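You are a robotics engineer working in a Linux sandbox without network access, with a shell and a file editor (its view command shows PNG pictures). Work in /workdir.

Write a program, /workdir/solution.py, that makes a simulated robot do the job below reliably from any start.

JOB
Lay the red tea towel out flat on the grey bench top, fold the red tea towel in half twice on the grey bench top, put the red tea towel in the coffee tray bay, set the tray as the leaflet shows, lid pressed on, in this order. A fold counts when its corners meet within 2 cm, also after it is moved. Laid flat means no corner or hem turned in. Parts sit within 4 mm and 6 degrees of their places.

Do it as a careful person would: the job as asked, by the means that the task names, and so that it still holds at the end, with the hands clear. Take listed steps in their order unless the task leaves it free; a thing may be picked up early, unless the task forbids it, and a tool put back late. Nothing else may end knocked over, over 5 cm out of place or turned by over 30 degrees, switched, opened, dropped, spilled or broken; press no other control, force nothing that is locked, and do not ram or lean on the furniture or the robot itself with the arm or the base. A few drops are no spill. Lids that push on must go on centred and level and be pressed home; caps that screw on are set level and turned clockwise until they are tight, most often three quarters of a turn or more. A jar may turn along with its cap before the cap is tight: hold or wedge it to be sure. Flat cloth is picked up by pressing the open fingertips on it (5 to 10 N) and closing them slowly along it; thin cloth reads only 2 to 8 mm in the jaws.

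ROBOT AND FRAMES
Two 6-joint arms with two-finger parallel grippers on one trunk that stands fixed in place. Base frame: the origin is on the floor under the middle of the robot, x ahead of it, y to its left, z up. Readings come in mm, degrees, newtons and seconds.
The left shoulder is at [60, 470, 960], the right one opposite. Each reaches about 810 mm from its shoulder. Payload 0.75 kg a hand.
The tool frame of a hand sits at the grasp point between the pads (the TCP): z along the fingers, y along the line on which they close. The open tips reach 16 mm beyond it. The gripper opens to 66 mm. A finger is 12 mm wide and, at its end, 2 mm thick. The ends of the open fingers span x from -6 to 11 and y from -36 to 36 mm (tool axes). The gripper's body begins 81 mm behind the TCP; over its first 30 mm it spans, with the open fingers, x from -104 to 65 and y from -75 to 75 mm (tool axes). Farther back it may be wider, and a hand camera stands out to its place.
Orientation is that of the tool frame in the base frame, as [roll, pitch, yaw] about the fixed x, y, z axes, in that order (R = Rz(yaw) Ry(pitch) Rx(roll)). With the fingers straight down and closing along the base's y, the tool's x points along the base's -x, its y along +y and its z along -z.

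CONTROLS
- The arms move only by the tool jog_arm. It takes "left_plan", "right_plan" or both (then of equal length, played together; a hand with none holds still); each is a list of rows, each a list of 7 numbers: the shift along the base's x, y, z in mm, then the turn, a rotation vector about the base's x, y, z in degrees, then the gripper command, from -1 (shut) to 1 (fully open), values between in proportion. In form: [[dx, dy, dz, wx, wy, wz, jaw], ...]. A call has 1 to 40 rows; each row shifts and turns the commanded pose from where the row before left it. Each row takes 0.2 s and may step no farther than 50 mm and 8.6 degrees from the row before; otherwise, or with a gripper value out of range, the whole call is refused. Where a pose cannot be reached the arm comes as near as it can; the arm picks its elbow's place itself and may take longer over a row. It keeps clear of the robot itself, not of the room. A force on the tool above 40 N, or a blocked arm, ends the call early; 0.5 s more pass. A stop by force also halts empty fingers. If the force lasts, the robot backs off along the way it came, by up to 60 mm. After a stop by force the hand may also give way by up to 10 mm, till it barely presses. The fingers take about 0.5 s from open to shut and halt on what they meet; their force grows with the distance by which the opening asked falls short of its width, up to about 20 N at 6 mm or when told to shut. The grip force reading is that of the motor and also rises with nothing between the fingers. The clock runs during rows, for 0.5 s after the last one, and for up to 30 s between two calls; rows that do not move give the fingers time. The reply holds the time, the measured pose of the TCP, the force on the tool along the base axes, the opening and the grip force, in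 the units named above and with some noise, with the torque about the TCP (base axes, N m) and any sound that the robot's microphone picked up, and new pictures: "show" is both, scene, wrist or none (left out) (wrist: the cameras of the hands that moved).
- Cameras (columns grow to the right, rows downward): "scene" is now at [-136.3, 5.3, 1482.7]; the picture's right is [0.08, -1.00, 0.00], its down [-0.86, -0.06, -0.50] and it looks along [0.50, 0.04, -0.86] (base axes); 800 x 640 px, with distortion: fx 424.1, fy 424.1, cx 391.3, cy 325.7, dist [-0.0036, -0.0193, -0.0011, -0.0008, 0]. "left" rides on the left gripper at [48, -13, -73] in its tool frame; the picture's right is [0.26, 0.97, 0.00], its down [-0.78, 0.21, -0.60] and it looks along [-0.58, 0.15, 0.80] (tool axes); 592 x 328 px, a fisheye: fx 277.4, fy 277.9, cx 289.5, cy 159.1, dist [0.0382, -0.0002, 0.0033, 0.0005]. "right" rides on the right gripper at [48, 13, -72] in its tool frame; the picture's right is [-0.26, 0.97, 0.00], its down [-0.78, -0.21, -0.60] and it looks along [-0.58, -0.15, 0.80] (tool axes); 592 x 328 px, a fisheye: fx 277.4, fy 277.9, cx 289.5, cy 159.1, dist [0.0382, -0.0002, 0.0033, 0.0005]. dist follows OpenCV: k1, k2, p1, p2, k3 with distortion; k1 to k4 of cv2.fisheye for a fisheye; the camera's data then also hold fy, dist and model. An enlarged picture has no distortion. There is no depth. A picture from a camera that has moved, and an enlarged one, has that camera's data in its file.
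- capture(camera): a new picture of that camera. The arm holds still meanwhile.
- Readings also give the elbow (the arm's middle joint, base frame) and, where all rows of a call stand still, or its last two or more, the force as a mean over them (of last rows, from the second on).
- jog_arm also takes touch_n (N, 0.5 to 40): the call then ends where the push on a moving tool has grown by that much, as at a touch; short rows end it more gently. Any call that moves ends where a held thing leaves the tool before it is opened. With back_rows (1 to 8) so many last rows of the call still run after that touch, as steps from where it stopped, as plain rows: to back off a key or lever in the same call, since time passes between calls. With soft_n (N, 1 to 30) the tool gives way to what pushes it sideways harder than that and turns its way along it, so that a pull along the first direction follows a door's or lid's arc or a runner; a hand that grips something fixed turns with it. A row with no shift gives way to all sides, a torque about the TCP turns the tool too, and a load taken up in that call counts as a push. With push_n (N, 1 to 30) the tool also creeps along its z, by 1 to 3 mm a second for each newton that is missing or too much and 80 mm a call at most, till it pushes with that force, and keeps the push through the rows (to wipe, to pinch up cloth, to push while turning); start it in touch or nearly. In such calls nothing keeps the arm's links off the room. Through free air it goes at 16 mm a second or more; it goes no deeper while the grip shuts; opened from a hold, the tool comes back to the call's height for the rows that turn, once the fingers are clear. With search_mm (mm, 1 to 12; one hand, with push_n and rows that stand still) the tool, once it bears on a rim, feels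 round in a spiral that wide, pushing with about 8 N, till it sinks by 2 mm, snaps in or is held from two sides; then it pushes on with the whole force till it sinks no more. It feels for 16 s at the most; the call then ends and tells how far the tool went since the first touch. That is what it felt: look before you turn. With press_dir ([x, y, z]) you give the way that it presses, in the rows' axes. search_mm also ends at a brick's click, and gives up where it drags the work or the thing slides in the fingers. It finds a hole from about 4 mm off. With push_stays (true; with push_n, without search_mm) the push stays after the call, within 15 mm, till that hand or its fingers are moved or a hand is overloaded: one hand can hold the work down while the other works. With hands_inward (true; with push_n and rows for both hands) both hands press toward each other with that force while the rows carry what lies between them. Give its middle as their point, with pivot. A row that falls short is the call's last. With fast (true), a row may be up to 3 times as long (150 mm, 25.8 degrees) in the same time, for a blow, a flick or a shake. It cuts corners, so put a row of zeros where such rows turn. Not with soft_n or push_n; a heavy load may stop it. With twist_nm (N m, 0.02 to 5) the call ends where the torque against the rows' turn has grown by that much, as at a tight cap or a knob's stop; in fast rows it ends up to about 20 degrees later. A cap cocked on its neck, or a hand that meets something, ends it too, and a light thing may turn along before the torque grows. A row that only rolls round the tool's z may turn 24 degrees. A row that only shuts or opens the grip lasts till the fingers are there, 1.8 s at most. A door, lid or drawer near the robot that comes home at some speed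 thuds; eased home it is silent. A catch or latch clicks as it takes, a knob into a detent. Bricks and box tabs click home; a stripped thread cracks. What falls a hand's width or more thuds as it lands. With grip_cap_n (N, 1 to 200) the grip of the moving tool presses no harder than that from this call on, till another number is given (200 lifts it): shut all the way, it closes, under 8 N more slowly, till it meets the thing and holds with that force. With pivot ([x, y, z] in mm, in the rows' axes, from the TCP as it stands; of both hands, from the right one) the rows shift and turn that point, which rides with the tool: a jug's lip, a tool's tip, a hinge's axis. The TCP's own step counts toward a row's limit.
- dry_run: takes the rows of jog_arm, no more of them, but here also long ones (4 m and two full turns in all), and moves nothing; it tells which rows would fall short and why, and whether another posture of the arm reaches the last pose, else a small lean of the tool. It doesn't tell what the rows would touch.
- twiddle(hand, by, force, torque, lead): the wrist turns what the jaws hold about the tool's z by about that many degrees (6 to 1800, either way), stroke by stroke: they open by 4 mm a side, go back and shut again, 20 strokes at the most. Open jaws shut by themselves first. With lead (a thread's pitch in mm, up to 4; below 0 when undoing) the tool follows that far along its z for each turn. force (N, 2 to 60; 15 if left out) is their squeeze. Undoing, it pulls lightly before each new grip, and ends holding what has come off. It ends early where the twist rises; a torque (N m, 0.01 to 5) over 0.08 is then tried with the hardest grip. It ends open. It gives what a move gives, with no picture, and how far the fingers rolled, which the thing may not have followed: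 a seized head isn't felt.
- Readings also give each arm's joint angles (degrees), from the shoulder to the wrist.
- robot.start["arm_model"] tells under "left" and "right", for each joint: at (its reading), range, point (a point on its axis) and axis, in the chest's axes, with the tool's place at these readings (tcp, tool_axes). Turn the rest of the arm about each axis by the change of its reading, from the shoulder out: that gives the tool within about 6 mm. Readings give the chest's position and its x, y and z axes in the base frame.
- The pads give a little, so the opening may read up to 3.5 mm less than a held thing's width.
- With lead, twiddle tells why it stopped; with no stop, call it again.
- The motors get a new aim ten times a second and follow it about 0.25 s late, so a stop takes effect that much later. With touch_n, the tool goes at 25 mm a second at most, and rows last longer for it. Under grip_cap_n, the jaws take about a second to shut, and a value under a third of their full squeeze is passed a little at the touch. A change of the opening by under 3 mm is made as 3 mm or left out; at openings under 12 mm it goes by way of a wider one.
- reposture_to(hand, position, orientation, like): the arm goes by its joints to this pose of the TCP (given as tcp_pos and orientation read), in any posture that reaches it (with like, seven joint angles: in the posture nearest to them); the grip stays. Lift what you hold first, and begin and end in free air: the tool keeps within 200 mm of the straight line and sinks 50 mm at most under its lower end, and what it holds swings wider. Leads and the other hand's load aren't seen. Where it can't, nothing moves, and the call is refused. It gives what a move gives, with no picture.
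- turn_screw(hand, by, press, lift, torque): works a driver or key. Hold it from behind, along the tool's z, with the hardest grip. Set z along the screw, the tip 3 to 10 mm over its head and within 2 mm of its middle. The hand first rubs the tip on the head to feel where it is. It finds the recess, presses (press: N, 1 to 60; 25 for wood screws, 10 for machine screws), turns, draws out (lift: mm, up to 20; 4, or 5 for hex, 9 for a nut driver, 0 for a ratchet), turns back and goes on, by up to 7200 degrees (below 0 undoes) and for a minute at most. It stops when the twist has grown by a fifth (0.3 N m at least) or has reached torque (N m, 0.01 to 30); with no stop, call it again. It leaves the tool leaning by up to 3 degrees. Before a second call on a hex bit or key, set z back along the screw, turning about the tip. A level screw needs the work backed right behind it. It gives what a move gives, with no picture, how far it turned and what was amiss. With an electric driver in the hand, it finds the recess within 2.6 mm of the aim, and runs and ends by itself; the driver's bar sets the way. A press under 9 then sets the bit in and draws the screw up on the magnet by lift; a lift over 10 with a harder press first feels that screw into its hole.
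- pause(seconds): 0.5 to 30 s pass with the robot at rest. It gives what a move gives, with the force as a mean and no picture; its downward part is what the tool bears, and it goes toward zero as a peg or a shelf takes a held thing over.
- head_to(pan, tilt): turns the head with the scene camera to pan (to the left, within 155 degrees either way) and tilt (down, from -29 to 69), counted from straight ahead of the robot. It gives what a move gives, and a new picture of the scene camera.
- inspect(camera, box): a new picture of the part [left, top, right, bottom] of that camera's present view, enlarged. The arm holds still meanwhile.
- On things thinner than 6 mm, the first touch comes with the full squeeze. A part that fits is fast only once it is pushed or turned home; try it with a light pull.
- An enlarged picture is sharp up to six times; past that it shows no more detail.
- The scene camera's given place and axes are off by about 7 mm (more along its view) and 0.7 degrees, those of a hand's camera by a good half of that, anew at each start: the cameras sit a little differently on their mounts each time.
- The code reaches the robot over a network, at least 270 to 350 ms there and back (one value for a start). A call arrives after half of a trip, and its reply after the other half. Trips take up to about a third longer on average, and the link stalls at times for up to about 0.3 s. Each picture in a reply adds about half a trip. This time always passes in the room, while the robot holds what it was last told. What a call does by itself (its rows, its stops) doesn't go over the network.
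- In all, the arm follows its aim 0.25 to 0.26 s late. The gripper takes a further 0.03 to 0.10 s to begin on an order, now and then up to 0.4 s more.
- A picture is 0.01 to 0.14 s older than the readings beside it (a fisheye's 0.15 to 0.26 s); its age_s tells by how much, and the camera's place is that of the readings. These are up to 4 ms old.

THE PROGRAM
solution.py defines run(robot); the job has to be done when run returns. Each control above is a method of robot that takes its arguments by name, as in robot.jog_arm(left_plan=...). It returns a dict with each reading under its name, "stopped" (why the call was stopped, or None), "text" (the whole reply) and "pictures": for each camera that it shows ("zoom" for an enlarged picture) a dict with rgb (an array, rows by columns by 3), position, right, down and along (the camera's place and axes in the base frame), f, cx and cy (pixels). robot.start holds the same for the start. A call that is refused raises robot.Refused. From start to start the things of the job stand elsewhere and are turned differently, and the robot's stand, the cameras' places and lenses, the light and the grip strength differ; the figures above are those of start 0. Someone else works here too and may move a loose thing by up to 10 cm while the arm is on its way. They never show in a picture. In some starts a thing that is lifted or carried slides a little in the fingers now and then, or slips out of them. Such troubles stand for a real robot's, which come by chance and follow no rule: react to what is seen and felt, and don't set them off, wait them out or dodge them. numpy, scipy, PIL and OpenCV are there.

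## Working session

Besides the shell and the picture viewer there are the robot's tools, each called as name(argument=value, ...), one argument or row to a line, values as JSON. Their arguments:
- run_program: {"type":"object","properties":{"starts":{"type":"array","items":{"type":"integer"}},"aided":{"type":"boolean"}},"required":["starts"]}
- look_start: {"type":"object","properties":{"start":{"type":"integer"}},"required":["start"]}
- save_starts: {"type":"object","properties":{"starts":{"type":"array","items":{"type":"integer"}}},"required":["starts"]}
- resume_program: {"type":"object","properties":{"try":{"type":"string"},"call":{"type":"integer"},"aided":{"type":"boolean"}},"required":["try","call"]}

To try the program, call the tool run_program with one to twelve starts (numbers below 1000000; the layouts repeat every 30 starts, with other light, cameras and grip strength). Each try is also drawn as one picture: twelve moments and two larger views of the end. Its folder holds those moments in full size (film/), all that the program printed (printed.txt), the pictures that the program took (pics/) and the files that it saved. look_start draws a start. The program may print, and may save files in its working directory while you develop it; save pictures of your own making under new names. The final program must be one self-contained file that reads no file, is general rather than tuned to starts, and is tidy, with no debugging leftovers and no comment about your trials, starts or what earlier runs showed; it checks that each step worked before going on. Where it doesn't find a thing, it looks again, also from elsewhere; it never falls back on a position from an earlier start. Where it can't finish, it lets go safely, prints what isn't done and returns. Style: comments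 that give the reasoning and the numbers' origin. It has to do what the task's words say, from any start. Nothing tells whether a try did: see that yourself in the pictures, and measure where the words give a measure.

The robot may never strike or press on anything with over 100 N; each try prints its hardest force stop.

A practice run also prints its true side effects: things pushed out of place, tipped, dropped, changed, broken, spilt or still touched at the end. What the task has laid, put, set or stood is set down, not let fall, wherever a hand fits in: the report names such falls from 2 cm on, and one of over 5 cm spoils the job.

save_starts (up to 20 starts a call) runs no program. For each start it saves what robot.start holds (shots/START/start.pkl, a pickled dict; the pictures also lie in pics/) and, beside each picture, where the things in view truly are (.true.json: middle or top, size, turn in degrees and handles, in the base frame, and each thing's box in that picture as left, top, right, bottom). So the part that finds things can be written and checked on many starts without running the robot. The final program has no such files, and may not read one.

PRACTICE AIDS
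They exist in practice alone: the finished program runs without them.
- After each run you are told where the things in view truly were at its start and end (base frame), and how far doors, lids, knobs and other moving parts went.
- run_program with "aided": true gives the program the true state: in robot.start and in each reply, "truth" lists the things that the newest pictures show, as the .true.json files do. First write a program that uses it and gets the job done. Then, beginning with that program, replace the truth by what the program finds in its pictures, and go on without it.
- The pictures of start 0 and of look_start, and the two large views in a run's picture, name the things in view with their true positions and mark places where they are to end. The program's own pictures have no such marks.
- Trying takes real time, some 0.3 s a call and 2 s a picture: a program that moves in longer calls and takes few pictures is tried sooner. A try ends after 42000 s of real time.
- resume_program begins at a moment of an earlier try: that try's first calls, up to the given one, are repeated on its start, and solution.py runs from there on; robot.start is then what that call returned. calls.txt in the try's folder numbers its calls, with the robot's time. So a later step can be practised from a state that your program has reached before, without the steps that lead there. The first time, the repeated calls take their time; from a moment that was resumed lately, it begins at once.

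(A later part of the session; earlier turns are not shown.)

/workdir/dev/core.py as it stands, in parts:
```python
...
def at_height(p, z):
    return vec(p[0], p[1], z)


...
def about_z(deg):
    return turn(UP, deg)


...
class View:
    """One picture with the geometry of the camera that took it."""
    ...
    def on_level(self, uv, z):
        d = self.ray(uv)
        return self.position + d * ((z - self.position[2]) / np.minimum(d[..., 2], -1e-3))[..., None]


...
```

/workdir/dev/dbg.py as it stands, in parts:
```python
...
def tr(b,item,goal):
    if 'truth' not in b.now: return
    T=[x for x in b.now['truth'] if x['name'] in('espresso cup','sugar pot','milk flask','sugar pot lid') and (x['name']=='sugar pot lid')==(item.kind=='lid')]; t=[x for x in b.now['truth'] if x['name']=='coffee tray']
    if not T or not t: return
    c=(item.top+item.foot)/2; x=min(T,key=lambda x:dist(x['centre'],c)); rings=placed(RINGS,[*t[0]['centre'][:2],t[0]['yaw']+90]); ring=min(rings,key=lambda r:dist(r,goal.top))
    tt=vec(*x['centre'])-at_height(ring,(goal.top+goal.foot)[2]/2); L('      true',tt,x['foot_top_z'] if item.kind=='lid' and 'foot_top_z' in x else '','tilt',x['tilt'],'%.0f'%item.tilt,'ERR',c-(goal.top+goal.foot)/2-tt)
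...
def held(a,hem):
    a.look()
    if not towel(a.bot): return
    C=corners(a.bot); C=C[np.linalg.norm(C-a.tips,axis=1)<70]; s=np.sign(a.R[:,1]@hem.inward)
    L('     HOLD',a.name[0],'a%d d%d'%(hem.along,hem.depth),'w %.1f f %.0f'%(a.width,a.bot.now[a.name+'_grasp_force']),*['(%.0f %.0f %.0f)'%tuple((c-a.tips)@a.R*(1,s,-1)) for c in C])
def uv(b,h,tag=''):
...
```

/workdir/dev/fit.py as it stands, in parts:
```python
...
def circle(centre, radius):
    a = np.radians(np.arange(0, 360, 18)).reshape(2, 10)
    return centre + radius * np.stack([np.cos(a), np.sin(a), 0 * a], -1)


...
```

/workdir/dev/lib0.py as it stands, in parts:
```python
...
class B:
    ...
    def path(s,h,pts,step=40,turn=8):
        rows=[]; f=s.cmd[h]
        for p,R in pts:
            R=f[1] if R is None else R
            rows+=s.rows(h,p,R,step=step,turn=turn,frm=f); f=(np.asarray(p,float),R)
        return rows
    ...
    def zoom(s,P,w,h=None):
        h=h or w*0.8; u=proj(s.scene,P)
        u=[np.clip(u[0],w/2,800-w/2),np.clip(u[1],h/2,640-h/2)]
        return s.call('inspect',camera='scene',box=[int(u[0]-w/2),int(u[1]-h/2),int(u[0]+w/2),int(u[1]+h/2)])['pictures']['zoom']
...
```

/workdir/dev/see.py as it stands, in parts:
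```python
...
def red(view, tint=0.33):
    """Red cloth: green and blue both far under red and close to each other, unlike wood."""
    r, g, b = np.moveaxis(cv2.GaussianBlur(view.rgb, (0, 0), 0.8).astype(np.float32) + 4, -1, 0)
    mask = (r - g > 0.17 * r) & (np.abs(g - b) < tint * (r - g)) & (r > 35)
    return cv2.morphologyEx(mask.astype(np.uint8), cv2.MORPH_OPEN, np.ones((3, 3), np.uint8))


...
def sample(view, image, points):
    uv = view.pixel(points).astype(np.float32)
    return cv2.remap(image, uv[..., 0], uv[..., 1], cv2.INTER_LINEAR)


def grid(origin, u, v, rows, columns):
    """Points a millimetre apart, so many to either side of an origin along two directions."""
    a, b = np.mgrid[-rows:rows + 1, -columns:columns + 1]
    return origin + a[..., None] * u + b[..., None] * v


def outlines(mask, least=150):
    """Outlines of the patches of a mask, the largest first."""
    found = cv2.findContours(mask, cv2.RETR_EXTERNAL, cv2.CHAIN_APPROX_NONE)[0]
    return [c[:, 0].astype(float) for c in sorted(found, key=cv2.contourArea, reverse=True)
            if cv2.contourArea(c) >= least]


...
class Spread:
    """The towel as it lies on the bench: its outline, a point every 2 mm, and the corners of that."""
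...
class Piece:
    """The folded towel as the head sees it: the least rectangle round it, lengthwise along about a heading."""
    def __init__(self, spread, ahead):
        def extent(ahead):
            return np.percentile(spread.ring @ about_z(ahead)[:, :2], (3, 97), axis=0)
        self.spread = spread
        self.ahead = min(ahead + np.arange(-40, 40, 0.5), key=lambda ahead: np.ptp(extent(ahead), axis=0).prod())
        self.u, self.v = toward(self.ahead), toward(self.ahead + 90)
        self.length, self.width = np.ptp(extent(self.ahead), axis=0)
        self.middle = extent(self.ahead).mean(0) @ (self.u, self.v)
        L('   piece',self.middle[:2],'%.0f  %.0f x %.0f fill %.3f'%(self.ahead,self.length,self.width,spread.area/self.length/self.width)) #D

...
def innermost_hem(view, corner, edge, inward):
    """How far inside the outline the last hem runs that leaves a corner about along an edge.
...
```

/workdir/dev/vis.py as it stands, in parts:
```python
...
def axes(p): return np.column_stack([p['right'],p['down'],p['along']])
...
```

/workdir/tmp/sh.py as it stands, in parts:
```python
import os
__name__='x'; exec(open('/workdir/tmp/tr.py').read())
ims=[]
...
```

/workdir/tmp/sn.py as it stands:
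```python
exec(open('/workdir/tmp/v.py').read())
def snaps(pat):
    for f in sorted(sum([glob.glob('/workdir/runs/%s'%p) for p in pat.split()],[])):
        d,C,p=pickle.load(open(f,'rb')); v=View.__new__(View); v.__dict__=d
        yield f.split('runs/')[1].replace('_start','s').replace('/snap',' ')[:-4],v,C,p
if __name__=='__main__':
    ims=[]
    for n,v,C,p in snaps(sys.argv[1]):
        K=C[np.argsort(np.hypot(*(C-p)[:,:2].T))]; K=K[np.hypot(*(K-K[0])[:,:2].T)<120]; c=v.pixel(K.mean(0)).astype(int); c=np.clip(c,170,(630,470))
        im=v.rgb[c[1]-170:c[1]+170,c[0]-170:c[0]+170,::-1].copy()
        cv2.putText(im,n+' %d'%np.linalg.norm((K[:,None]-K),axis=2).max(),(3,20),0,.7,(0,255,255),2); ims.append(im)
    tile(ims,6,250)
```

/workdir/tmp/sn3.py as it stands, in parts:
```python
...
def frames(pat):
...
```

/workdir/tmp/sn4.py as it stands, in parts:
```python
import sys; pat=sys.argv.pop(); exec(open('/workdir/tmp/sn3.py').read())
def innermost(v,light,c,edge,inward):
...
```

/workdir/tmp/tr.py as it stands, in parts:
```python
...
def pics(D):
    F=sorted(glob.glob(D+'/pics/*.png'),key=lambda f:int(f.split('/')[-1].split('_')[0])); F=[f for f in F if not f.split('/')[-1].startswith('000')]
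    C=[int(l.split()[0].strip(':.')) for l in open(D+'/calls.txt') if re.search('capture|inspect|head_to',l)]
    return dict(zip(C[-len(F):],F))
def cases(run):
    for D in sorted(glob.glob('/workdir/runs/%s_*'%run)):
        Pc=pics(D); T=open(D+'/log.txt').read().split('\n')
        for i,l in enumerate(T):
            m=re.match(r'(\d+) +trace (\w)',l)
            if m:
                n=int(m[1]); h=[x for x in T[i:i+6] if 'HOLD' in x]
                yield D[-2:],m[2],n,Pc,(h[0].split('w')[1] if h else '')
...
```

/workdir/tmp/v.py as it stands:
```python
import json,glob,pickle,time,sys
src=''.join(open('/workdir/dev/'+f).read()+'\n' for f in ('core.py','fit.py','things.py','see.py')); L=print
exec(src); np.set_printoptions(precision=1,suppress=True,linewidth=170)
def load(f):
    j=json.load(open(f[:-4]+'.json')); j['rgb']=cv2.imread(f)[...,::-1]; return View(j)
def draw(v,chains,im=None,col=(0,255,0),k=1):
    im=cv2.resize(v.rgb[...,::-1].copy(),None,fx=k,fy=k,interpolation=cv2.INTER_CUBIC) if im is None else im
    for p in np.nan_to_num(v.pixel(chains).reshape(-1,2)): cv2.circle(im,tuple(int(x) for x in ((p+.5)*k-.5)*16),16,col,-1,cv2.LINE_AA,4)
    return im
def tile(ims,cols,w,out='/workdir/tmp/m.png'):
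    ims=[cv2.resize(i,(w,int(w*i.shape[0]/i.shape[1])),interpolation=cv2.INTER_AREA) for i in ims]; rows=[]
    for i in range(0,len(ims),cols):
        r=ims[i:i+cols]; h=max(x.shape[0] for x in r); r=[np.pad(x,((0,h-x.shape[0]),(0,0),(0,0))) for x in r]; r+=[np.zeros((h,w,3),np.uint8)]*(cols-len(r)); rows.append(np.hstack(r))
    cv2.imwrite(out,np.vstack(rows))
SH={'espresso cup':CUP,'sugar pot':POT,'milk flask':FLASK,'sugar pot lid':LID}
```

View /workdir/tmp/m.png

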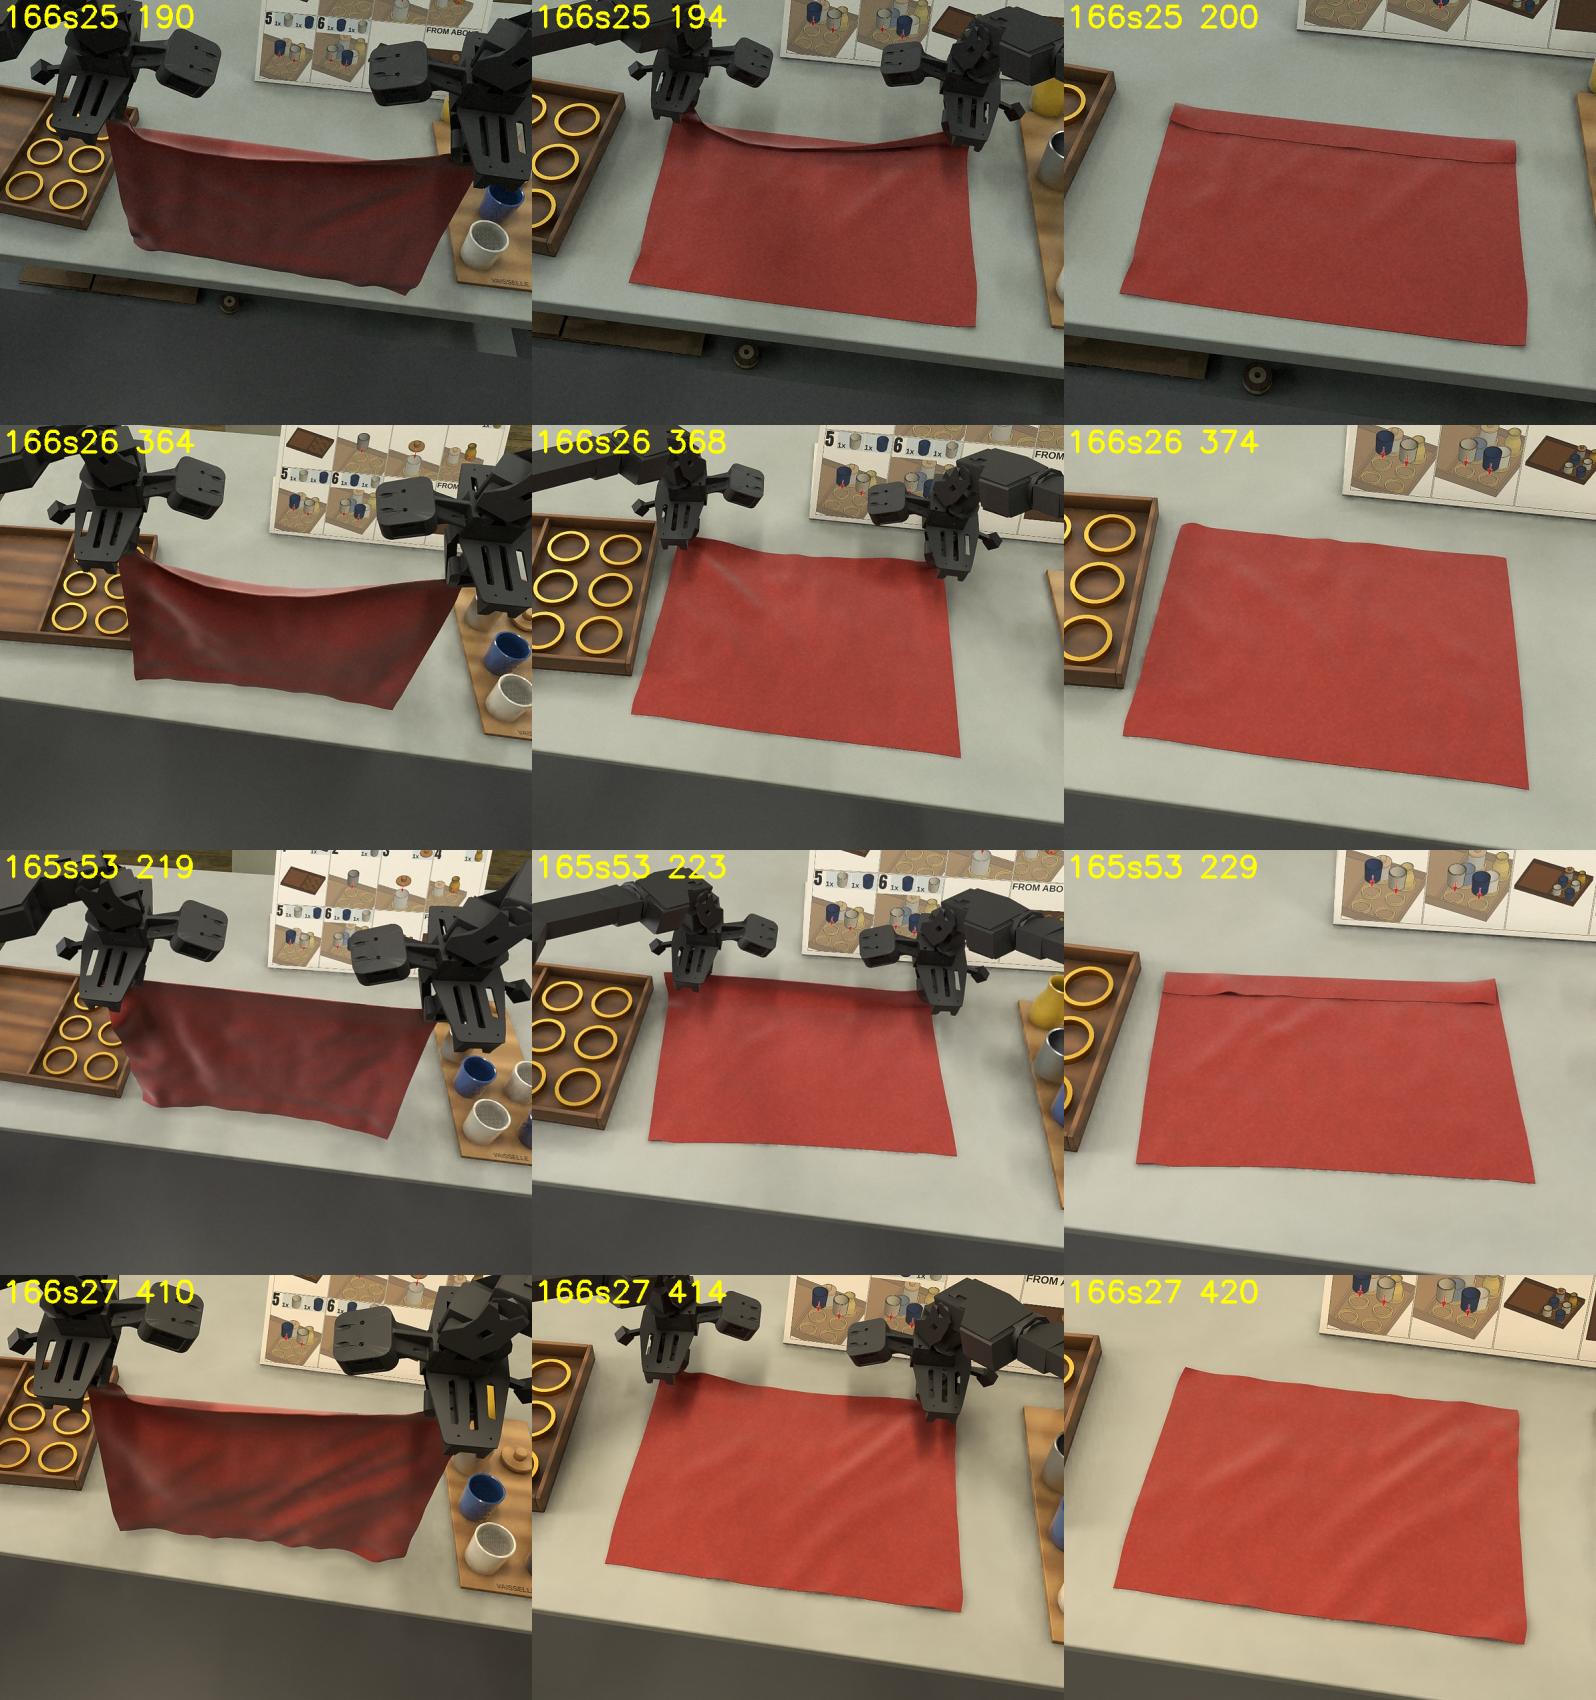

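```bash
cd /workdir; cat > tmp/b2.py <<'E'
exec(open('/workdir/tmp/v.py').read()); L=lambda *a:None
import os
ims=[]
def before(f,v,k=1):
    Z=sorted(glob.glob(os.path.dirname(f)+'/pics/*zoom.json'),key=lambda f:int(f.split('/')[-1].split('_')[0]))
    i=int(np.argmin([np.linalg.norm(np.array(j['along'])-v.axes[:,2])+abs(j['f']-v.f[0])/1e4+abs(j['cx']-v.centre[0])/1e3+abs(j['cy']-v.centre[1])/1e3 for j in map(json.load,map(open,Z))]))
    w=load(Z[i-k][:-5]+'.png'); w.position=v.position; return w
for f in sys.argv[1:] or sorted(glob.glob('runs/163*/snap*packet.pkl'))+['runs/166_start26/check533.pkl','runs/166_start28/check302.pkl']:
    d=pickle.load(open(f,'rb')); v=View.__new__(View); v.__dict__.update(d[0]); C=d[1]
    if np.linalg.norm(C[:,None]-C,axis=2).max()>50: continue
    v=before(f,v); s=Spread(v); p=Piece(s,38); o=C[np.argmin(C[:,2])]; R=(s.ring-o)@about_z(p.ahead); Cl=(C-o)@about_z(p.ahead)
    B=[-R[abs(R[:,1]-k)<5,0].min(initial=0) for k in (15,40,75,110,125)]; E=[R[abs(R[:,1]-k)<5,0].max(initial=-99) for k in (15,40,75,110,125)]
    print(f[5:16],'%.0f x %.0f'%(p.length,p.width),'B',np.round(B),'E',np.round(E),*['(%.0f %.0f %.0f)'%(c[0],c[1],z-740) for c,z in zip(Cl,C[:,2])])
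    im=np.ascontiguousarray(sample(v,v.rgb,grid(at_height(o,743)-90*p.u+70*p.v,-p.u/2,-p.v/2,260,200))[...,::-1]); cv2.putText(im,f[5:16],(3,20),0,.7,(0,255,255),2)
    for c in Cl: cv2.circle(im,(int(200-2*(c[1]-70)),int(260-2*(c[0]+90))),3,(255,255,0),-1)
    ims.append(im)
tile(ims,5,300)
E
python3 tmp/b2.py
```

```text
163_start35 200 x 156 B [200. 199. 200. 200. 199.] E [-1. -3. -1.  0.  0.] (0 0 1) (3 10 11) (6 4 12) (-5 -1 12)
163_start36 201 x 160 B [204. 202. 200. 190. 183.] E [-3. -6. -6. -3. -6.] (3 -2 5) (-35 -23 11) (0 0 1) (-17 -12 6)
163_start37 198 x 156 B [192. 193. 193. 193. 192.] E [5. 5. 4. 9. 7.] (-1 3 5) (0 0 1) (-13 -13 1) (-4 1 6)
163_start49 204 x 158 B [193. 192. 191. 189. 188.] E [12. 11. 11.  7.  7.] (0 0 1) (-15 25 6) (7 17 3) (-17 9 12)
163_start51 203 x 157 B [205. 204. 203. 202. 202.] E [-0. -3. -6. -3. -2.] (7 13 6) (-18 7 13) (0 0 3) (-12 7 16)
163_start53 198 x 158 B [209. 209. 209. 209. 209.] E [-12. -12. -13. -11.  -7.] (0 0 1) (-13 -4 6) (1 -5 5) (-2 -9 1)
163_start55 199 x 156 B [193. 193. 193. 193. 193.] E [5. 4. 5. 6. 7.] (3 2 2) (8 9 6) (5 9 7) (0 0 1)
166_start26 197 x 162 B [201. 201. 202. 201. 200.] E [-4. -4. -5. -5. -4.] (-18 -12 6) (-10 -5 4) (-2 -4 3) (0 0 1)
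166_start28 200 x 165 B [179. 179. 179. 179. 178.] E [21. 21. 21. 24. 20.] (2 -6 3) (0 0 1) (-8 -9 3) (-1 8 3)
```

View /workdir/tmp/m.png

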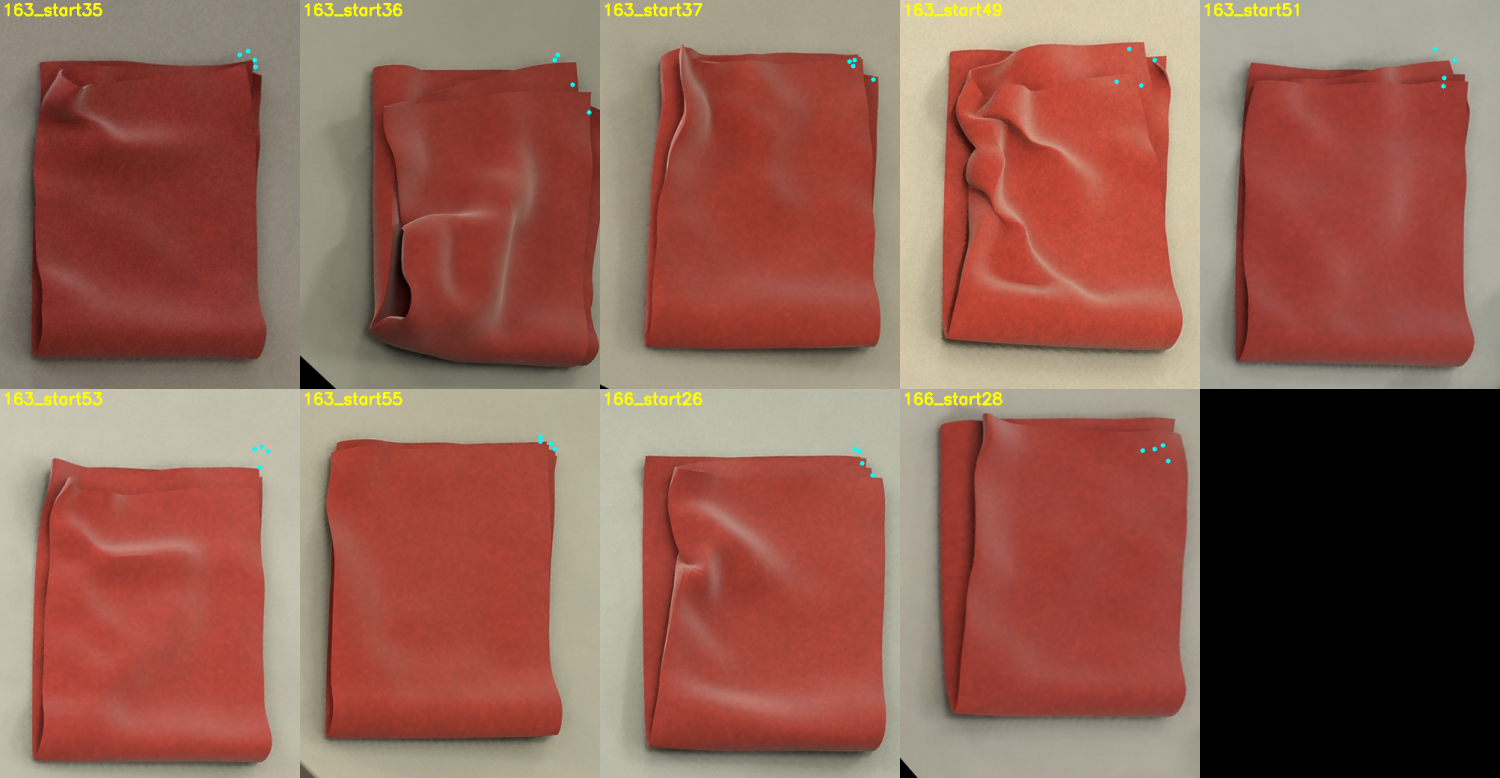

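```bash
cd /workdir; for r in 163 165 166; do echo "== $r"; cat runs/${r}_*/log.txt | grep -oE "DIAGONAL|LONG HEM|UNDONE.*|NEAR HEM|FOLD1" | sort | uniq -c | sed -E 's/ +/ /g' | paste -sd'|'; done; for d in runs/163_* runs/165_* runs/166_*; do awk '/LONG HEM/{f=1} f&&/SHEET/{o=$NF} f&&/sides short/{printf "%s ", o; f=0} /UNDONE/{if(f)printf "X "; f=0}' $d/log.txt; done; echo; grep -n "along" dev/fold_163.py | sed -n 1,12p | cut -c1-170; for d in runs/165_* runs/166_*; do grep -B3 -E "UNDONE (no tip|the towel left)" $d/log.txt | grep -E "tip |triangle|widths|HOLD" | sed -E 's/ +/ /g' | cut -c1-90; done
```

```text
== 163
 18 DIAGONAL| 12 FOLD1| 17 LONG HEM| 10 NEAR HEM| 1 UNDONE it lies out of reach| 1 UNDONE no tip of the triangle lies free| 3 UNDONE the cloth could not be pinched| 2 UNDONE the near hem does not lie free| 2 UNDONE the towel left the fingers
== 165
 6 FOLD1| 11 LONG HEM| 5 NEAR HEM| 1 UNDONE the hanging towel is not in sight| 3 UNDONE the towel left the fingers
== 166
 25 DIAGONAL| 6 FOLD1| 20 LONG HEM| 5 NEAR HEM| 9 UNDONE a corner could not be scooped up| 3 UNDONE no tip of the triangle lies free| 2 UNDONE strip| 3 UNDONE the cloth could not be pinched| 4 UNDONE the near hem does not lie free| 2 UNDONE the towel left the fingers
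1.00 0.99 0.97 0.89 0.86 0.80 X 0.89 0.93 0.98 0.92 0.88 0.80 0.93 0.94 0.99 0.89 0.82 X 0.98 0.98 0.89 1.00 0.97 0.89 0.77 0.99 0.95 0.99 0.96 X 0.92 0.88 0.72 0.90 0.54 0.87 0.99 0.82 0.86 0.86 0.99 0.70 0.89 0.98 0.87 0.88 1.00 
9:    return {arm: Hem(end + arm.side * width / 2 * v, -arm.side * v, -toward(ahead), hem.along - 2, hem.depth)
102:    """Take a corner of several layers by its faces: a finger goes under where the hem is raised, and runs along it."""
107:    def at(along, depth, z):
108:        return at_height(hem.corner + along * hem.leg + depth * hem.inward, z) - finger, R
118:    arm.move(at(entry - 10, hem.depth + 2, floor + 5), at(hem.along, hem.depth, floor + 4), step=5); h=copy.deepcopy(hem); h.align(arm.look(),20,lambda p: floor+10); 
127:    hems = {arm: Hem(corner.point, -arm.side * strip.v, u, along, depth)
128:            for arm, corner, (along, depth) in zip(arms, strip.spread.quad(ahead), ((P.get('al',14), P.get('dl',27)), (20, 21)))}
141:        corner.along, corner.depth = corner.along + 5, 24
179:    bay, along = placed(BAY, site.tray) - flat(sight_bay(bot, site)), site.tray[2]; L(_n[0],'BAY',bay)
183:        return reaching(arm, at_height(bay + about_z(along) @ vec(x, y, 0), BENCH + z), down(along + spine + 90))
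184:    x, y, _ = about_z(-along) @ (arm.tips - bay); H=P.get('H',65)
 HOLD r d21 w 0.0 f 20
 widths [0.0]
 HOLD l d26 w 1.6 f 14 (17 -4 3)
 widths [1.6, 0.3]
 HOLD r d21 w 0.0 f 24
 widths [0.0]
366 triangle t=678 535,207,62 345,-38,13 535,-260,3 389,37,1 top 62 open 0.51
 tip [382.8 50.6] ang 115 blunt 10 d 315 shows 0.50
 tip [351.7 -38.6] ang 102 blunt 5 d 323 shows 0.66
366 UNDONE no tip of the triangle lies free
 HOLD r a22 d26 w 0.7 f 33 (7 -3 12)
 widths [2.0, 0.3]
 widths [1.5, 0.0]
276 triangle t=486 533,-192,67 391,80,1 535,283,39 355,0,1 top 69 open 0.51
 tip [380.5 101.5] ang 113 blunt 9 d 332 shows 0.56
 tip [358.2 11.3] ang 91 blunt 1 d 308 shows 0.39
276 UNDONE no tip of the triangle lies free
290 triangle t=553 534,270,37 420,-35,1 540,-215,42 539,-7,29 top 54 open 0.41
290 UNDONE no tip of the triangle lies free
```

```bash
cd /workdir; cat tmp/tr.py | head -8; cat > tmp/sc.py <<'E'
__name__='x'; exec(open('/workdir/tmp/tr.py').read())
import re
ims=[]
for a in sys.argv[1:]:
    D='/workdir/runs/'+a.replace('s','_start'); Pc=pics(D); T=open(D+'/log.txt').read()
    for m in re.finditer(r'(\d+) SLEWED.*?(HOLD r[^\n]*)',T,re.S):
        n=int(m.group(1)); R=[c for c in Pc if c>n and 'right' in Pc[c]][3:5]
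        for c in R:
            im=cv2.imread(Pc[c])[0:250,130:460]; im=cv2.resize((255*(im/255.)**.75).astype(np.uint8),None,fx=2,fy=2); cv2.putText(im,a+' %d'%c+' '+m.group(2).split('w')[1],(3,22),0,.7,(0,255,255),2); ims.append(im)
tile(ims,4,390)
E
python3 tmp/sc.py 166s26 166s28 166s27 166s41 163s35 163s55 163s53 163s36 && echo ok
```

```text
exec(open('/workdir/tmp/v.py').read())
import re
def pics(D):
    F=sorted(glob.glob(D+'/pics/*.png'),key=lambda f:int(f.split('/')[-1].split('_')[0])); F=[f for f in F if not f.split('/')[-1].startswith('000')]
    C=[int(l.split()[0].strip(':.')) for l in open(D+'/calls.txt') if re.search('capture|inspect|head_to',l)]
    return dict(zip(C[-len(F):],F))
def cases(run):
    for D in sorted(glob.glob('/workdir/runs/%s_*'%run)):
ok
```

View /workdir/tmp/m.png

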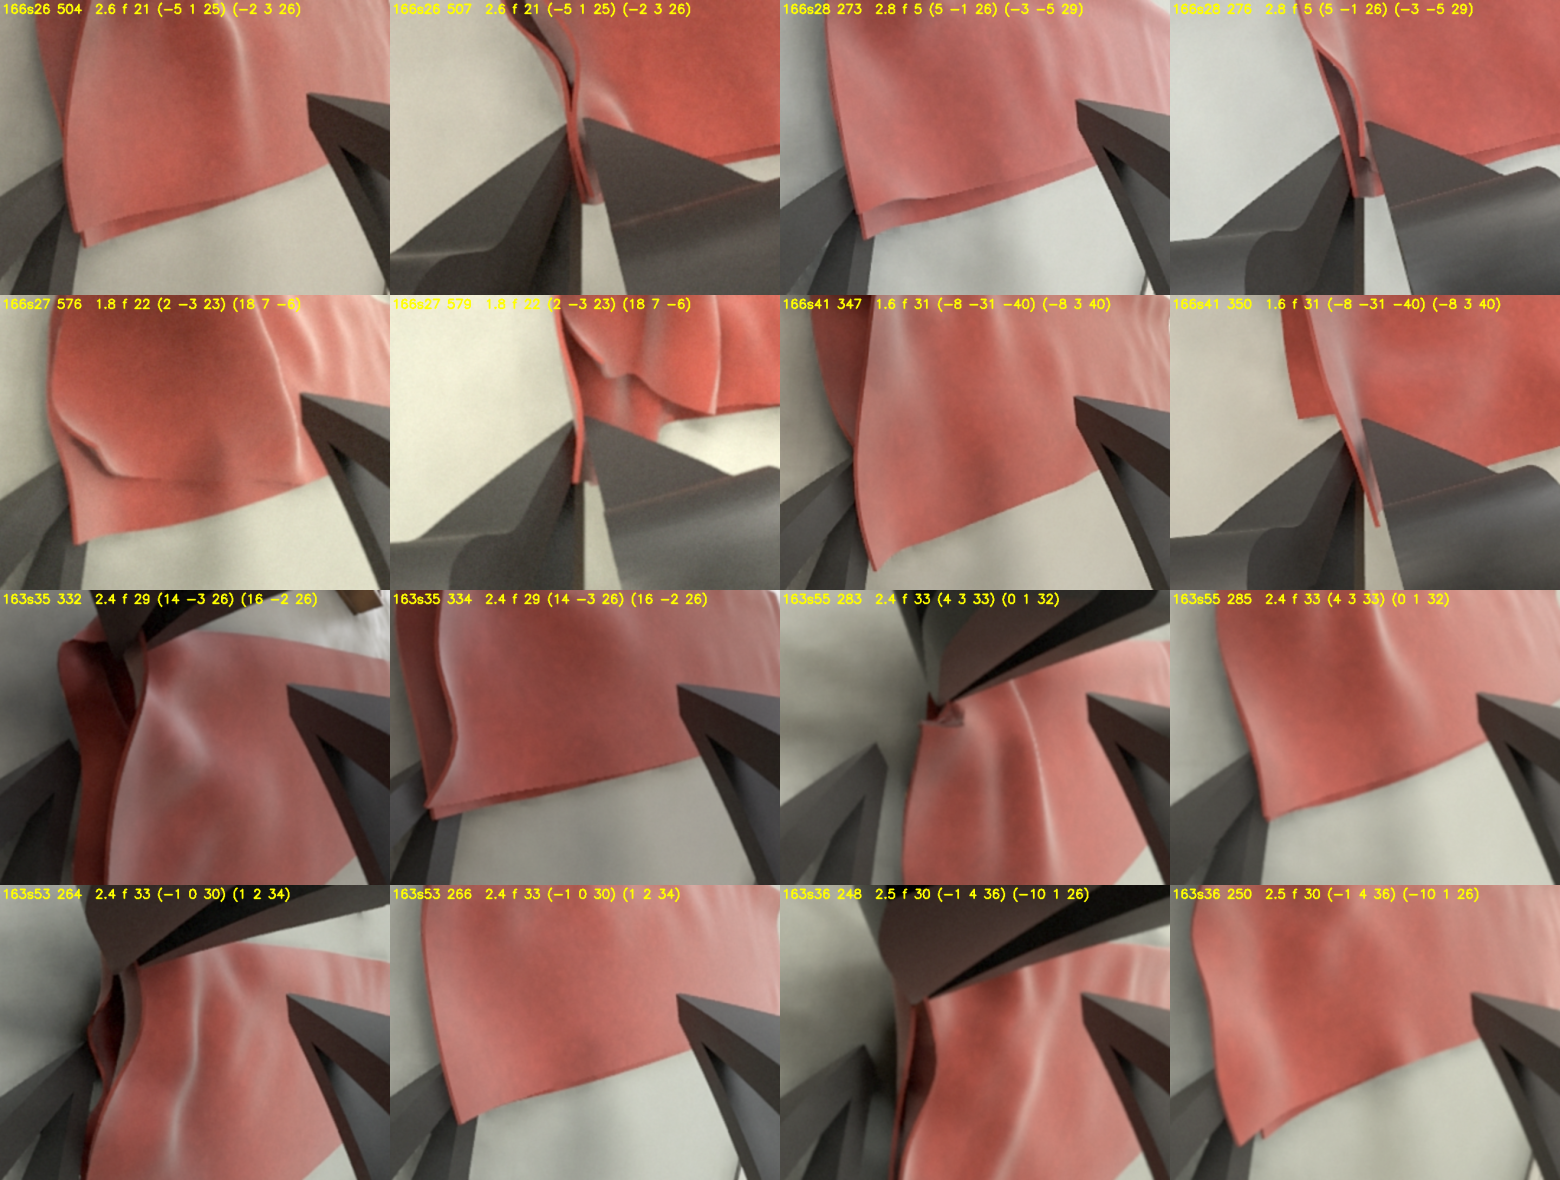

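```bash
cd /workdir; cat tmp/sn3.py | head -24
```

```text
__name__='x'; exec(open('/workdir/tmp/sn.py').read())
L=lambda *a:None
def frames(pat):
    for n,v,C,p in snaps(pat):
        tag=n.split('_')[1]; k=int(n.split()[1][:3]); z=BENCH+(12 if tag=='bay' else 3)
        if tag in('strip','slewed'): C=C[np.argsort(np.hypot(*(C-p)[:,:2].T))[:2]]
        ring=v.on_level(outlines(red(v))[0],z); px=v.pixel(ring); ring=ring[((px>3)&(px<(796,636))).all(1)]
        h={'strip':90,'slewed':38,'packet':45,'shoved':-55,'bay':0}[tag]; su=-1 if tag in('strip','slewed') and k%2==0 else 1
        ext=lambda a: np.percentile(ring@about_z(a)[:,:2],(3,97),axis=0)
        T=np.roll(ring,-20,0)-ring; T=T[np.linalg.norm(T,axis=1)<25]; a=np.arctan2(T[:,1],T[:,0]); h=h+np.degrees(np.angle(np.exp(4j*(a-np.radians(h))).mean()))/4
        u,w=su*toward(h),-toward(h+90); near=ring[np.linalg.norm(ring-ring[np.argmax(ring@(u+w))],axis=1)<60]
        c=at_height((near@u).max()*u+(near@w).max()*w,z)
        yield n,v,C,c,-u,-w
def plan(v,c,a,b,img): return sample(v,img,grid(c+35*a+35*b,a/2,b/2,90,90))
if len(sys.argv)>2:
  ims=[]
  for n,v,C,c,a,b in frames(sys.argv[1]):
    S=plan(v,c,a,b,np.log(v.rgb.astype(np.float32)+10)); g=S.mean(2); g=ndimage.gaussian_filter(g,.8)-ndimage.gaussian_filter(g,4)
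    im=np.repeat((128+g*1500).clip(0,255).astype(np.uint8)[...,None],3,2).copy()
    cv2.putText(im,n[2:7]+n[11:14]+' %d %d %d'%(np.ptp(C@a),np.ptp(C@b),np.linalg.norm(C[:,None]-C,axis=2).max()),(3,175),0,.45,(0,255,255),1); ims.append(im)
  tile(ims,8,200)
```

```bash
cd /workdir; cat > tmp/sn5.py <<'E'
import sys; args=sys.argv[1:]; del sys.argv[1:]; exec(open('/workdir/tmp/sn3.py').read())
def more():
    for f in sorted(glob.glob('runs/16[6-9]*/check*.pkl')):
        d=pickle.load(open(f,'rb')); v=View.__new__(View); v.__dict__.update(d[0]); yield f[5:16]+' '+f[-7:-4],v,*d[1:5]
def stair(v,c,a,b):
    ring=v.on_level(outlines(red(v))[0],c[2]); ring=ndimage.gaussian_filter1d(ring,1.5,axis=0,mode='wrap')
    run=np.append(0,np.cumsum(np.linalg.norm(np.diff(ring,axis=0),axis=1))); ring=np.column_stack([np.interp(np.arange(0,run[-1],.5),run,ring[:,k]) for k in range(3)])
    if cv2.contourArea(ring[:,:2].astype(np.float32),oriented=True)<0: ring=ring[::-1]
    back,on=ring-np.roll(ring,6,0),np.roll(ring,-6,0)-ring; bend=np.degrees(np.arctan2(np.cross(back,on)[:,2],(back*on).sum(1)))
    T=ring[(bend==ndimage.maximum_filter1d(bend,9,mode='wrap'))&(bend>33)&(np.linalg.norm(ring-c,axis=1)<50)]
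    return T
for n,v,C,c,a,b in [*frames('*'),*more()]:
    t=np.linalg.norm(C[:,None]-C,axis=2).max()
    if t>45 or 'slewed' in n: continue
    T=stair(v,c,a,b); st=innermost_hem(v,c,b,a),innermost_hem(v,c,a,b)
    ring=Spread(v,c[2]).ring; notch=np.linalg.norm(ring-c,axis=1).min()
    print(n[:22].replace('_start','s'),len(C),'true %2d (%2d %2d z%2d)'%(t,np.ptp(C@a),np.ptp(C@b),np.ptp(C[:,2])),'hem %2d %2d n%2d'%(*st,notch),*['%d,%d'%((p-c)@a,(p-c)@b) for p in T])
E
python3 tmp/sn5.py | sort -k3,3n -k5,5n
```

```text
Traceback (most recent call last):
  File "/workdir/tmp/sn5.py", line 12, in <module>
    for n,v,C,c,a,b in [*frames('*'),*more()]:
                       ^^^^^^^^^^^^^^^^^^^^^^
  File "<string>", line 4, in frames
  File "<string>", line 4, in snaps
IsADirectoryError: [Errno 21] Is a directory: '/workdir/runs/003_start0'
```

```bash
cd /workdir; sed -i "s/frames('\*')/frames('163*\/snap*.pkl')/" tmp/sn5.py; python3 tmp/sn5.py | sort -k3,3n -k5,5n
```

```text
Traceback (most recent call last):
  File "/workdir/tmp/sn5.py", line 12, in <module>
    for n,v,C,c,a,b in [*frames('163*/snap*.pkl'),*more()]:
                       ^^^^^^^^^^^^^^^^^^^^^^^^^^^^^^^^^^^
  File "<string>", line 8, in frames
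KeyError: 'far'
```

```bash
cd /workdir; sed -i "s/\*frames('163\*\/snap\*.pkl')/*[x for t in ('strip','packet','shoved','bay') for x in frames('163*\/snap*%s.pkl'%t)]/" tmp/sn5.py; python3 tmp/sn5.py | sort -k3,3n -k5,5n
```

```text
163s55 002_strip 2 true  2 ( 2  0 z 1) hem  2  1 n 1 1,0
166s26 471 2 true  3 ( 0  2 z 2) hem  1  0 n 3 2,1
163s54 002_strip 2 true  4 ( 4  0 z 1) hem  0  3 n 4 1,3
166s26 470 2 true  4 ( 2  3 z 1) hem  2  1 n 4 4,0
163s49 002_strip 2 true  5 ( 4  0 z 2) hem  1  1 n 0 0,0
163s53 002_strip 2 true  5 ( 3  3 z 1) hem  0  0 n 3 2,3 7,0
166s27 542 2 true  5 ( 2  3 z 3) hem  1  4 n 2 1,2
163s35 002_strip 2 true  6 ( 2  6 z 1) hem  4  1 n 1 0,0
163s55 001_strip 2 true  6 ( 5  3 z 1) hem  1  3 n 4 2,4 8,1
163s56 001_strip 2 true  6 ( 6  1 z 0) hem  2  1 n 3 1,2
163s54 001_strip 2 true  7 ( 1  6 z 3) hem  1  0 n 4 3,3
163s53 001_strip 2 true  8 ( 3  8 z 0) hem  6  3 n 7 6,3 2,12
166s28 240 2 true  8 ( 4  6 z 4) hem  1  1 n 3 3,0
163s36 002_strip 2 true 11 (11  2 z 0) hem  0  0 n 4 3,3 14,0
163s37 002_strip 2 true 11 (10  1 z 2) hem 10  1 n 3 0,3 10,0
166s28 241 2 true 11 ( 1 11 z 4) hem  0  8 n 3 0,7 3,0
163s51 010_strip 2 true 14 ( 1 10 z 9) hem 45  7 n 5 1,6 4,3
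163s35 001_strip 2 true 16 ( 3 10 z12) hem  3  2 n 8 10,1
166s31 434 2 true 16 (15  3 z 0) hem  0  2 n 4 1,4
166s27 543 2 true 17 ( 7  2 z15) hem  3  4 n 6 1,9 6,0
166s41 313 2 true 17 ( 1 17 z 0) hem  0  0 n 2 2,0
163s49 001_strip 2 true 18 (13  6 z11) hem  1  1 n 5 0,5 11,1
166s41 314 2 true 19 ( 5 19 z 2) hem  1  4 n 3 1,3
163s37 001_strip 2 true 20 (12 16 z 0) hem  0  0 n15 15,1 1,19
163s51 009_strip 2 true 22 (17  7 z11) hem  1  0 n 5 0,5
163s56 002_strip 2 true 22 ( 5 21 z 2) hem  8  4 n 5 0,24 5,0
163s50 001_strip 2 true 32 ( 2 31 z 3) hem  0 39 n 0 0,0
163s51 001_strip 2 true 42 (15 35 z17) hem 14 48 n 8 11,0 6,6
163s36 001_strip 2 true 43 (34 25 z10) hem 26  6 n28 30,1 0,36
166s31 433 2 true 43 (19 37 z 6) hem 25  0 n22 23,1 0,34
163s55 007_shoved 4 true 11 ( 6  9 z 6) hem  0 15 n 6 9,0 4,3 0,13
163s35 007_shoved 4 true 13 (10 10 z11) hem  3 22 n12 11,5 0,15
163s53 006_packet 4 true 13 (13  9 z 5) hem 11  0 n 3 1,3
163s55 006_packet 4 true 13 ( 7  9 z 6) hem  0  6 n 6 0,7 6,1
163s55 009_bay 4 true 13 ( 4 11 z 6) hem  0 12 n 6 6,2 0,12
163s35 006_packet 4 true 14 (10 10 z11) hem  4  9 n 6 10,0 0,6
163s54 009_bay 4 true 15 (14  9 z 2) hem  4 11 n 9 1,9
163s53 007_shoved 4 true 18 (17  9 z 5) hem 12  9 n 4 4,0 1,8
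166s28 302 4 true 18 (10 16 z 2) hem  9  0 n 9 12,5 2,9
163s37 007_shoved 4 true 19 (13 15 z 6) hem  4 19 n12 15,0 2,12
163s37 006_packet 4 true 20 (13 16 z 5) hem  0 10 n11 15,1 3,11 0,14
163s51 017_bay 4 true 20 (18 14 z13) hem 23  8 n 6 0,7
166s26 571 4 true 20 (20  5 z 5) hem 28 18 n11 0,15 7,17
166s26 533 4 true 22 (17 12 z 5) hem  0  0 n13 15,1 9,9 2,12
163s37 009_bay 4 true 23 (12 15 z13) hem 18 17 n10 0,11
163s35 009_bay 4 true 25 ( 9 24 z 9) hem 12 28 n 7 4,6
163s51 015_shoved 4 true 25 (23 12 z13) hem 12 17 n 8 8,2 0,17
163s51 014_packet 4 true 26 (25 12 z13) hem 14  2 n10 15,1 9,4 0,14
163s53 009_bay 4 true 27 (26  7 z 5) hem 23  9 n 5 3,3
163s49 006_packet 4 true 29 (24 25 z11) hem 19 26 n10 10,3 0,17
163s49 007_shoved 4 true 29 (24 23 z11) hem  0 33 n 9 9,1 0,19
163s36 007_shoved 4 true 43 (36 24 z10) hem 20 29 n27 20,18 1,28
163s36 006_packet 4 true 44 (37 24 z10) hem 20 25 n26 35,1 20,16 0,26
163s36 009_bay 4 true 44 (35 24 z 9) hem 28 11 n15 28,2 7,12 0,17
```

```bash
cd /workdir; for d in runs/163_* runs/165_* runs/166_*; do grep -B1 -A1 "FOLD1" $d/log.txt | grep -E "piece|UV" | sed -E 's/ +/ /g; s/piece \[.*\]//; s/^[0-9]+ UV//' | paste - - ; done | awk '$NF<420'; grep -h "^scene" runs/166_*/log.txt | sed -E 's/ +/ /g' | paste -sd' '; grep -h -A1 "SHEET" runs/166_*/log.txt runs/165_*/log.txt | grep -A1 -E "open (1.00|0.9[89])" | grep -v "^--" | paste - - | sed -E 's/ +/ /g; s/^[0-9]+ SHEET t=[0-9]+//; s/ang.*area//' 
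```

```text
  81 401 x 150 fill 0.980	 (0 0 1) (-390 -4 2) (-388 2 3) (-4 11 13) top 13 MAX 390
  84 402 x 159 fill 0.906	 (0 0 1) (370 -0 11) (404 27 1) (11 -3 1) top 19 MAX 404
  92 400 x 148 fill 0.979	 (-389 -16 3) (0 0 1) (-12 -17 1) (-400 -15 1) top 17 MAX 400
  86 397 x 153 fill 0.963	 (0 0 1) (-386 2 13) (-391 2 15) (-13 7 12) top 15 MAX 391
  90 399 x 135 fill 0.961	 (389 35 6) (12 70 10) (0 0 1) (390 3 9) top 24 MAX 390
  82 392 x 135 fill 0.947	 (0 0 1) (-374 -6 1) (-373 35 32) (-14 37 18) top 32 MAX 376
  87 394 x 152 fill 0.971	 (-389 6 13) (-17 8 14) (0 0 3) (-387 -5 4) top 21 MAX 389
  91 399 x 151 fill 0.957	 (0 0 1) (-389 -4 1) (-393 -1 2) (-4 -8 1) top 18 MAX 393
  89 399 x 151 fill 0.977	 (0 0 1) (-390 1 1) (-394 2 2) (2 6 4) top 12 MAX 396
  90 396 x 149 fill 0.981	 (390 -1 2) (-2 1 2) (0 0 1) (384 -4 1) top 10 MAX 392
  90 399 x 149 fill 0.953	 (0 0 1) (-392 4 4) (-397 26 2) (-6 -2 1) top 19 MAX 398
  92 399 x 130 fill 0.966	 (0 0 1) (-385 0 2) (-384 57 6) (-1 47 4) top 19 MAX 388
  90 398 x 155 fill 0.948	 (0 0 1) (380 9 13) (391 5 18) (5 -1 3) top 18 MAX 391
  90 406 x 155 fill 0.918	 (0 0 1) (-382 21 2) (-358 -9 1) (25 5 1) top 19 MAX 407
  90 399 x 150 fill 0.948	 (0 0 1) (-384 11 1) (-387 5 5) (3 3 2) top 16 MAX 390
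  91 397 x 134 fill 0.954	 (385 -1 4) (0 0 1) (-5 44 9) (378 76 6) top 20 MAX 393
  90 403 x 155 fill 0.923	 (373 -6 3) (0 0 1) (16 -5 4) (403 18 1) top 19 MAX 403
  89 399 x 152 fill 0.980	 (0 0 1) (-393 -5 1) (-392 -3 3) (-3 -3 2) top 9 MAX 393
  88 397 x 153 fill 0.961	 (0 0 1) (392 9 3) (394 5 6) (8 2 16) top 16 MAX 394
  92 398 x 151 fill 0.967	 (-5 6 5) (-391 18 6) (-389 7 2) (0 0 1) top 17 MAX 391
  89 399 x 132 fill 0.957	 (-7 52 8) (386 51 6) (385 2 2) (0 0 1) top 19 MAX 395
  85 405 x 162 fill 0.907	 (20 38 7) (-367 7 2) (-383 4 2) (0 0 1) top 19 MAX 404
  90 396 x 153 fill 0.961	 (0 0 1) (-384 2 1) (-389 -17 3) (1 -17 1) top 19 MAX 390
scene [ 451.5 -101.7 -0.5 -4.2] 0.75 scene [416.2 -40.7 1. 9.4] 0.72 scene [486.8 -58.7 -0. -21.7] 0.66 scene [ 442.6 -155.7 -0.2 -7.8] 0.74 scene [451.8 -41.5 -0.8 0.8] 0.69 scene [409.3 -43.6 0.9 -5.7] 0.74 scene [388.8 -2.1 0.5 -8.2] 0.65 scene [468.1 49.7 0.1 4.5] 0.69 scene [ 505.6 -104.8 -0.7 16.8] 0.67 scene [452.3 -48. 0. 13.2] 0.70 scene [453.3 -46.6 -0.2 -4.6] 0.74 scene [445.5 -3.3 -0.2 -11. ] 0.77
 370,236,4 290,-153,9 582,-198,1 654,183,1 top 9 open 0.99	 sides short [-5.8 2.7 8.5 2.6] blunt [1.3 2.4 2.1 1.9]  0.983 4
 580,171,1 582,-217,1 286,-216,1 287,178,1 top 6 open 0.98	 sides short [-5. 2.3 -3.9 -1.8] blunt [2.9 0.8 7.1 3.1]  1.001 4
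 584,-173,1 582,216,9 288,221,1 290,-169,1 top 9 open 1.00	 sides short [-0.4 -1.8 -3.7 6.3] blunt [0.6 4.2 2.4 1.8]  1.001 4
 292,214,1 310,-177,3 599,-167,18 589,219,1 top 18 open 0.99	 sides short [ -1.2 -2.5 0.8 -12. ] blunt [3.6 2.6 1.8 2.4]  1.007 4
 309,-80,1 329,314,2 616,304,10 604,-77,1 top 10 open 0.99	 sides short [-3.1 5.4 -5.6 -0.9] blunt [2.7 1.1 2. 3.4]  1.001 4
 589,185,11 589,-196,11 299,-209,1 299,184,1 top 11 open 0.98	 sides short [ 0.8 4.2 -0.7 -5.9] blunt [1.3 0.4 1.6 2.1]  1.002 4
 610,218,12 588,-169,2 294,-160,1 318,230,6 top 12 open 0.98	 sides short [-0.3 2.1 -4.9 0.2] blunt [2.6 2.3 2.3 1.4]  0.995 4
 582,260,3 623,-122,10 329,-163,1 288,233,1 top 10 open 1.00	 sides short [-6.6 5.2 -1.1 -5. ] blunt [1.7 1.2 1.1 4.5]  1.003 4
 281,189,5 299,-201,1 592,-190,6 576,198,1 top 7 open 0.99	 sides short [-2. 1.3 1. -0.8] blunt [3.5 0.6 1.1 2.1]  1.003 4
 584,-188,2 570,189,13 291,196,2 289,-198,1 top 13 open 0.98	 sides short [-4.2 6.5 5. -2.2] blunt [3.8 1.5 5.8 1. ]  0.991 4
 576,189,6 615,-188,13 329,-218,1 284,174,1 top 13 open 0.98	 sides short [-3.6 8.4 0.3 -3.1] blunt [1.3 1.4 4.4 1.1]  0.989 4
 586,-170,1 590,201,2 294,217,1 294,-178,1 top 19 open 0.98	136 SHEET t=276 582,218,1 603,-170,1 307,-192,1 287,202,3 top 5 open 1.00
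 sides short [-5.6 1. 2.3 0.9] blunt [0.8 1.6 1.1 3.4]  0.999 4	312 SHEET t=629 579,207,1 601,-177,2 305,-196,1 288,198,1 top 9 open 0.99
 589,220,5 605,-172,1 307,-186,1 292,207,2 top 5 open 1.00	 sides short [-1.6 -0.5 -1. -2. ] blunt [3.5 0.8 1.5 1.7]  1.002 4
 578,206,5 629,-179,1 344,-219,1 287,172,1 top 8 open 0.99	 sides short [-4.4 3.2 -8.5 7.6] blunt [4.4 0.9 2.7 0.9]  0.996 4
```

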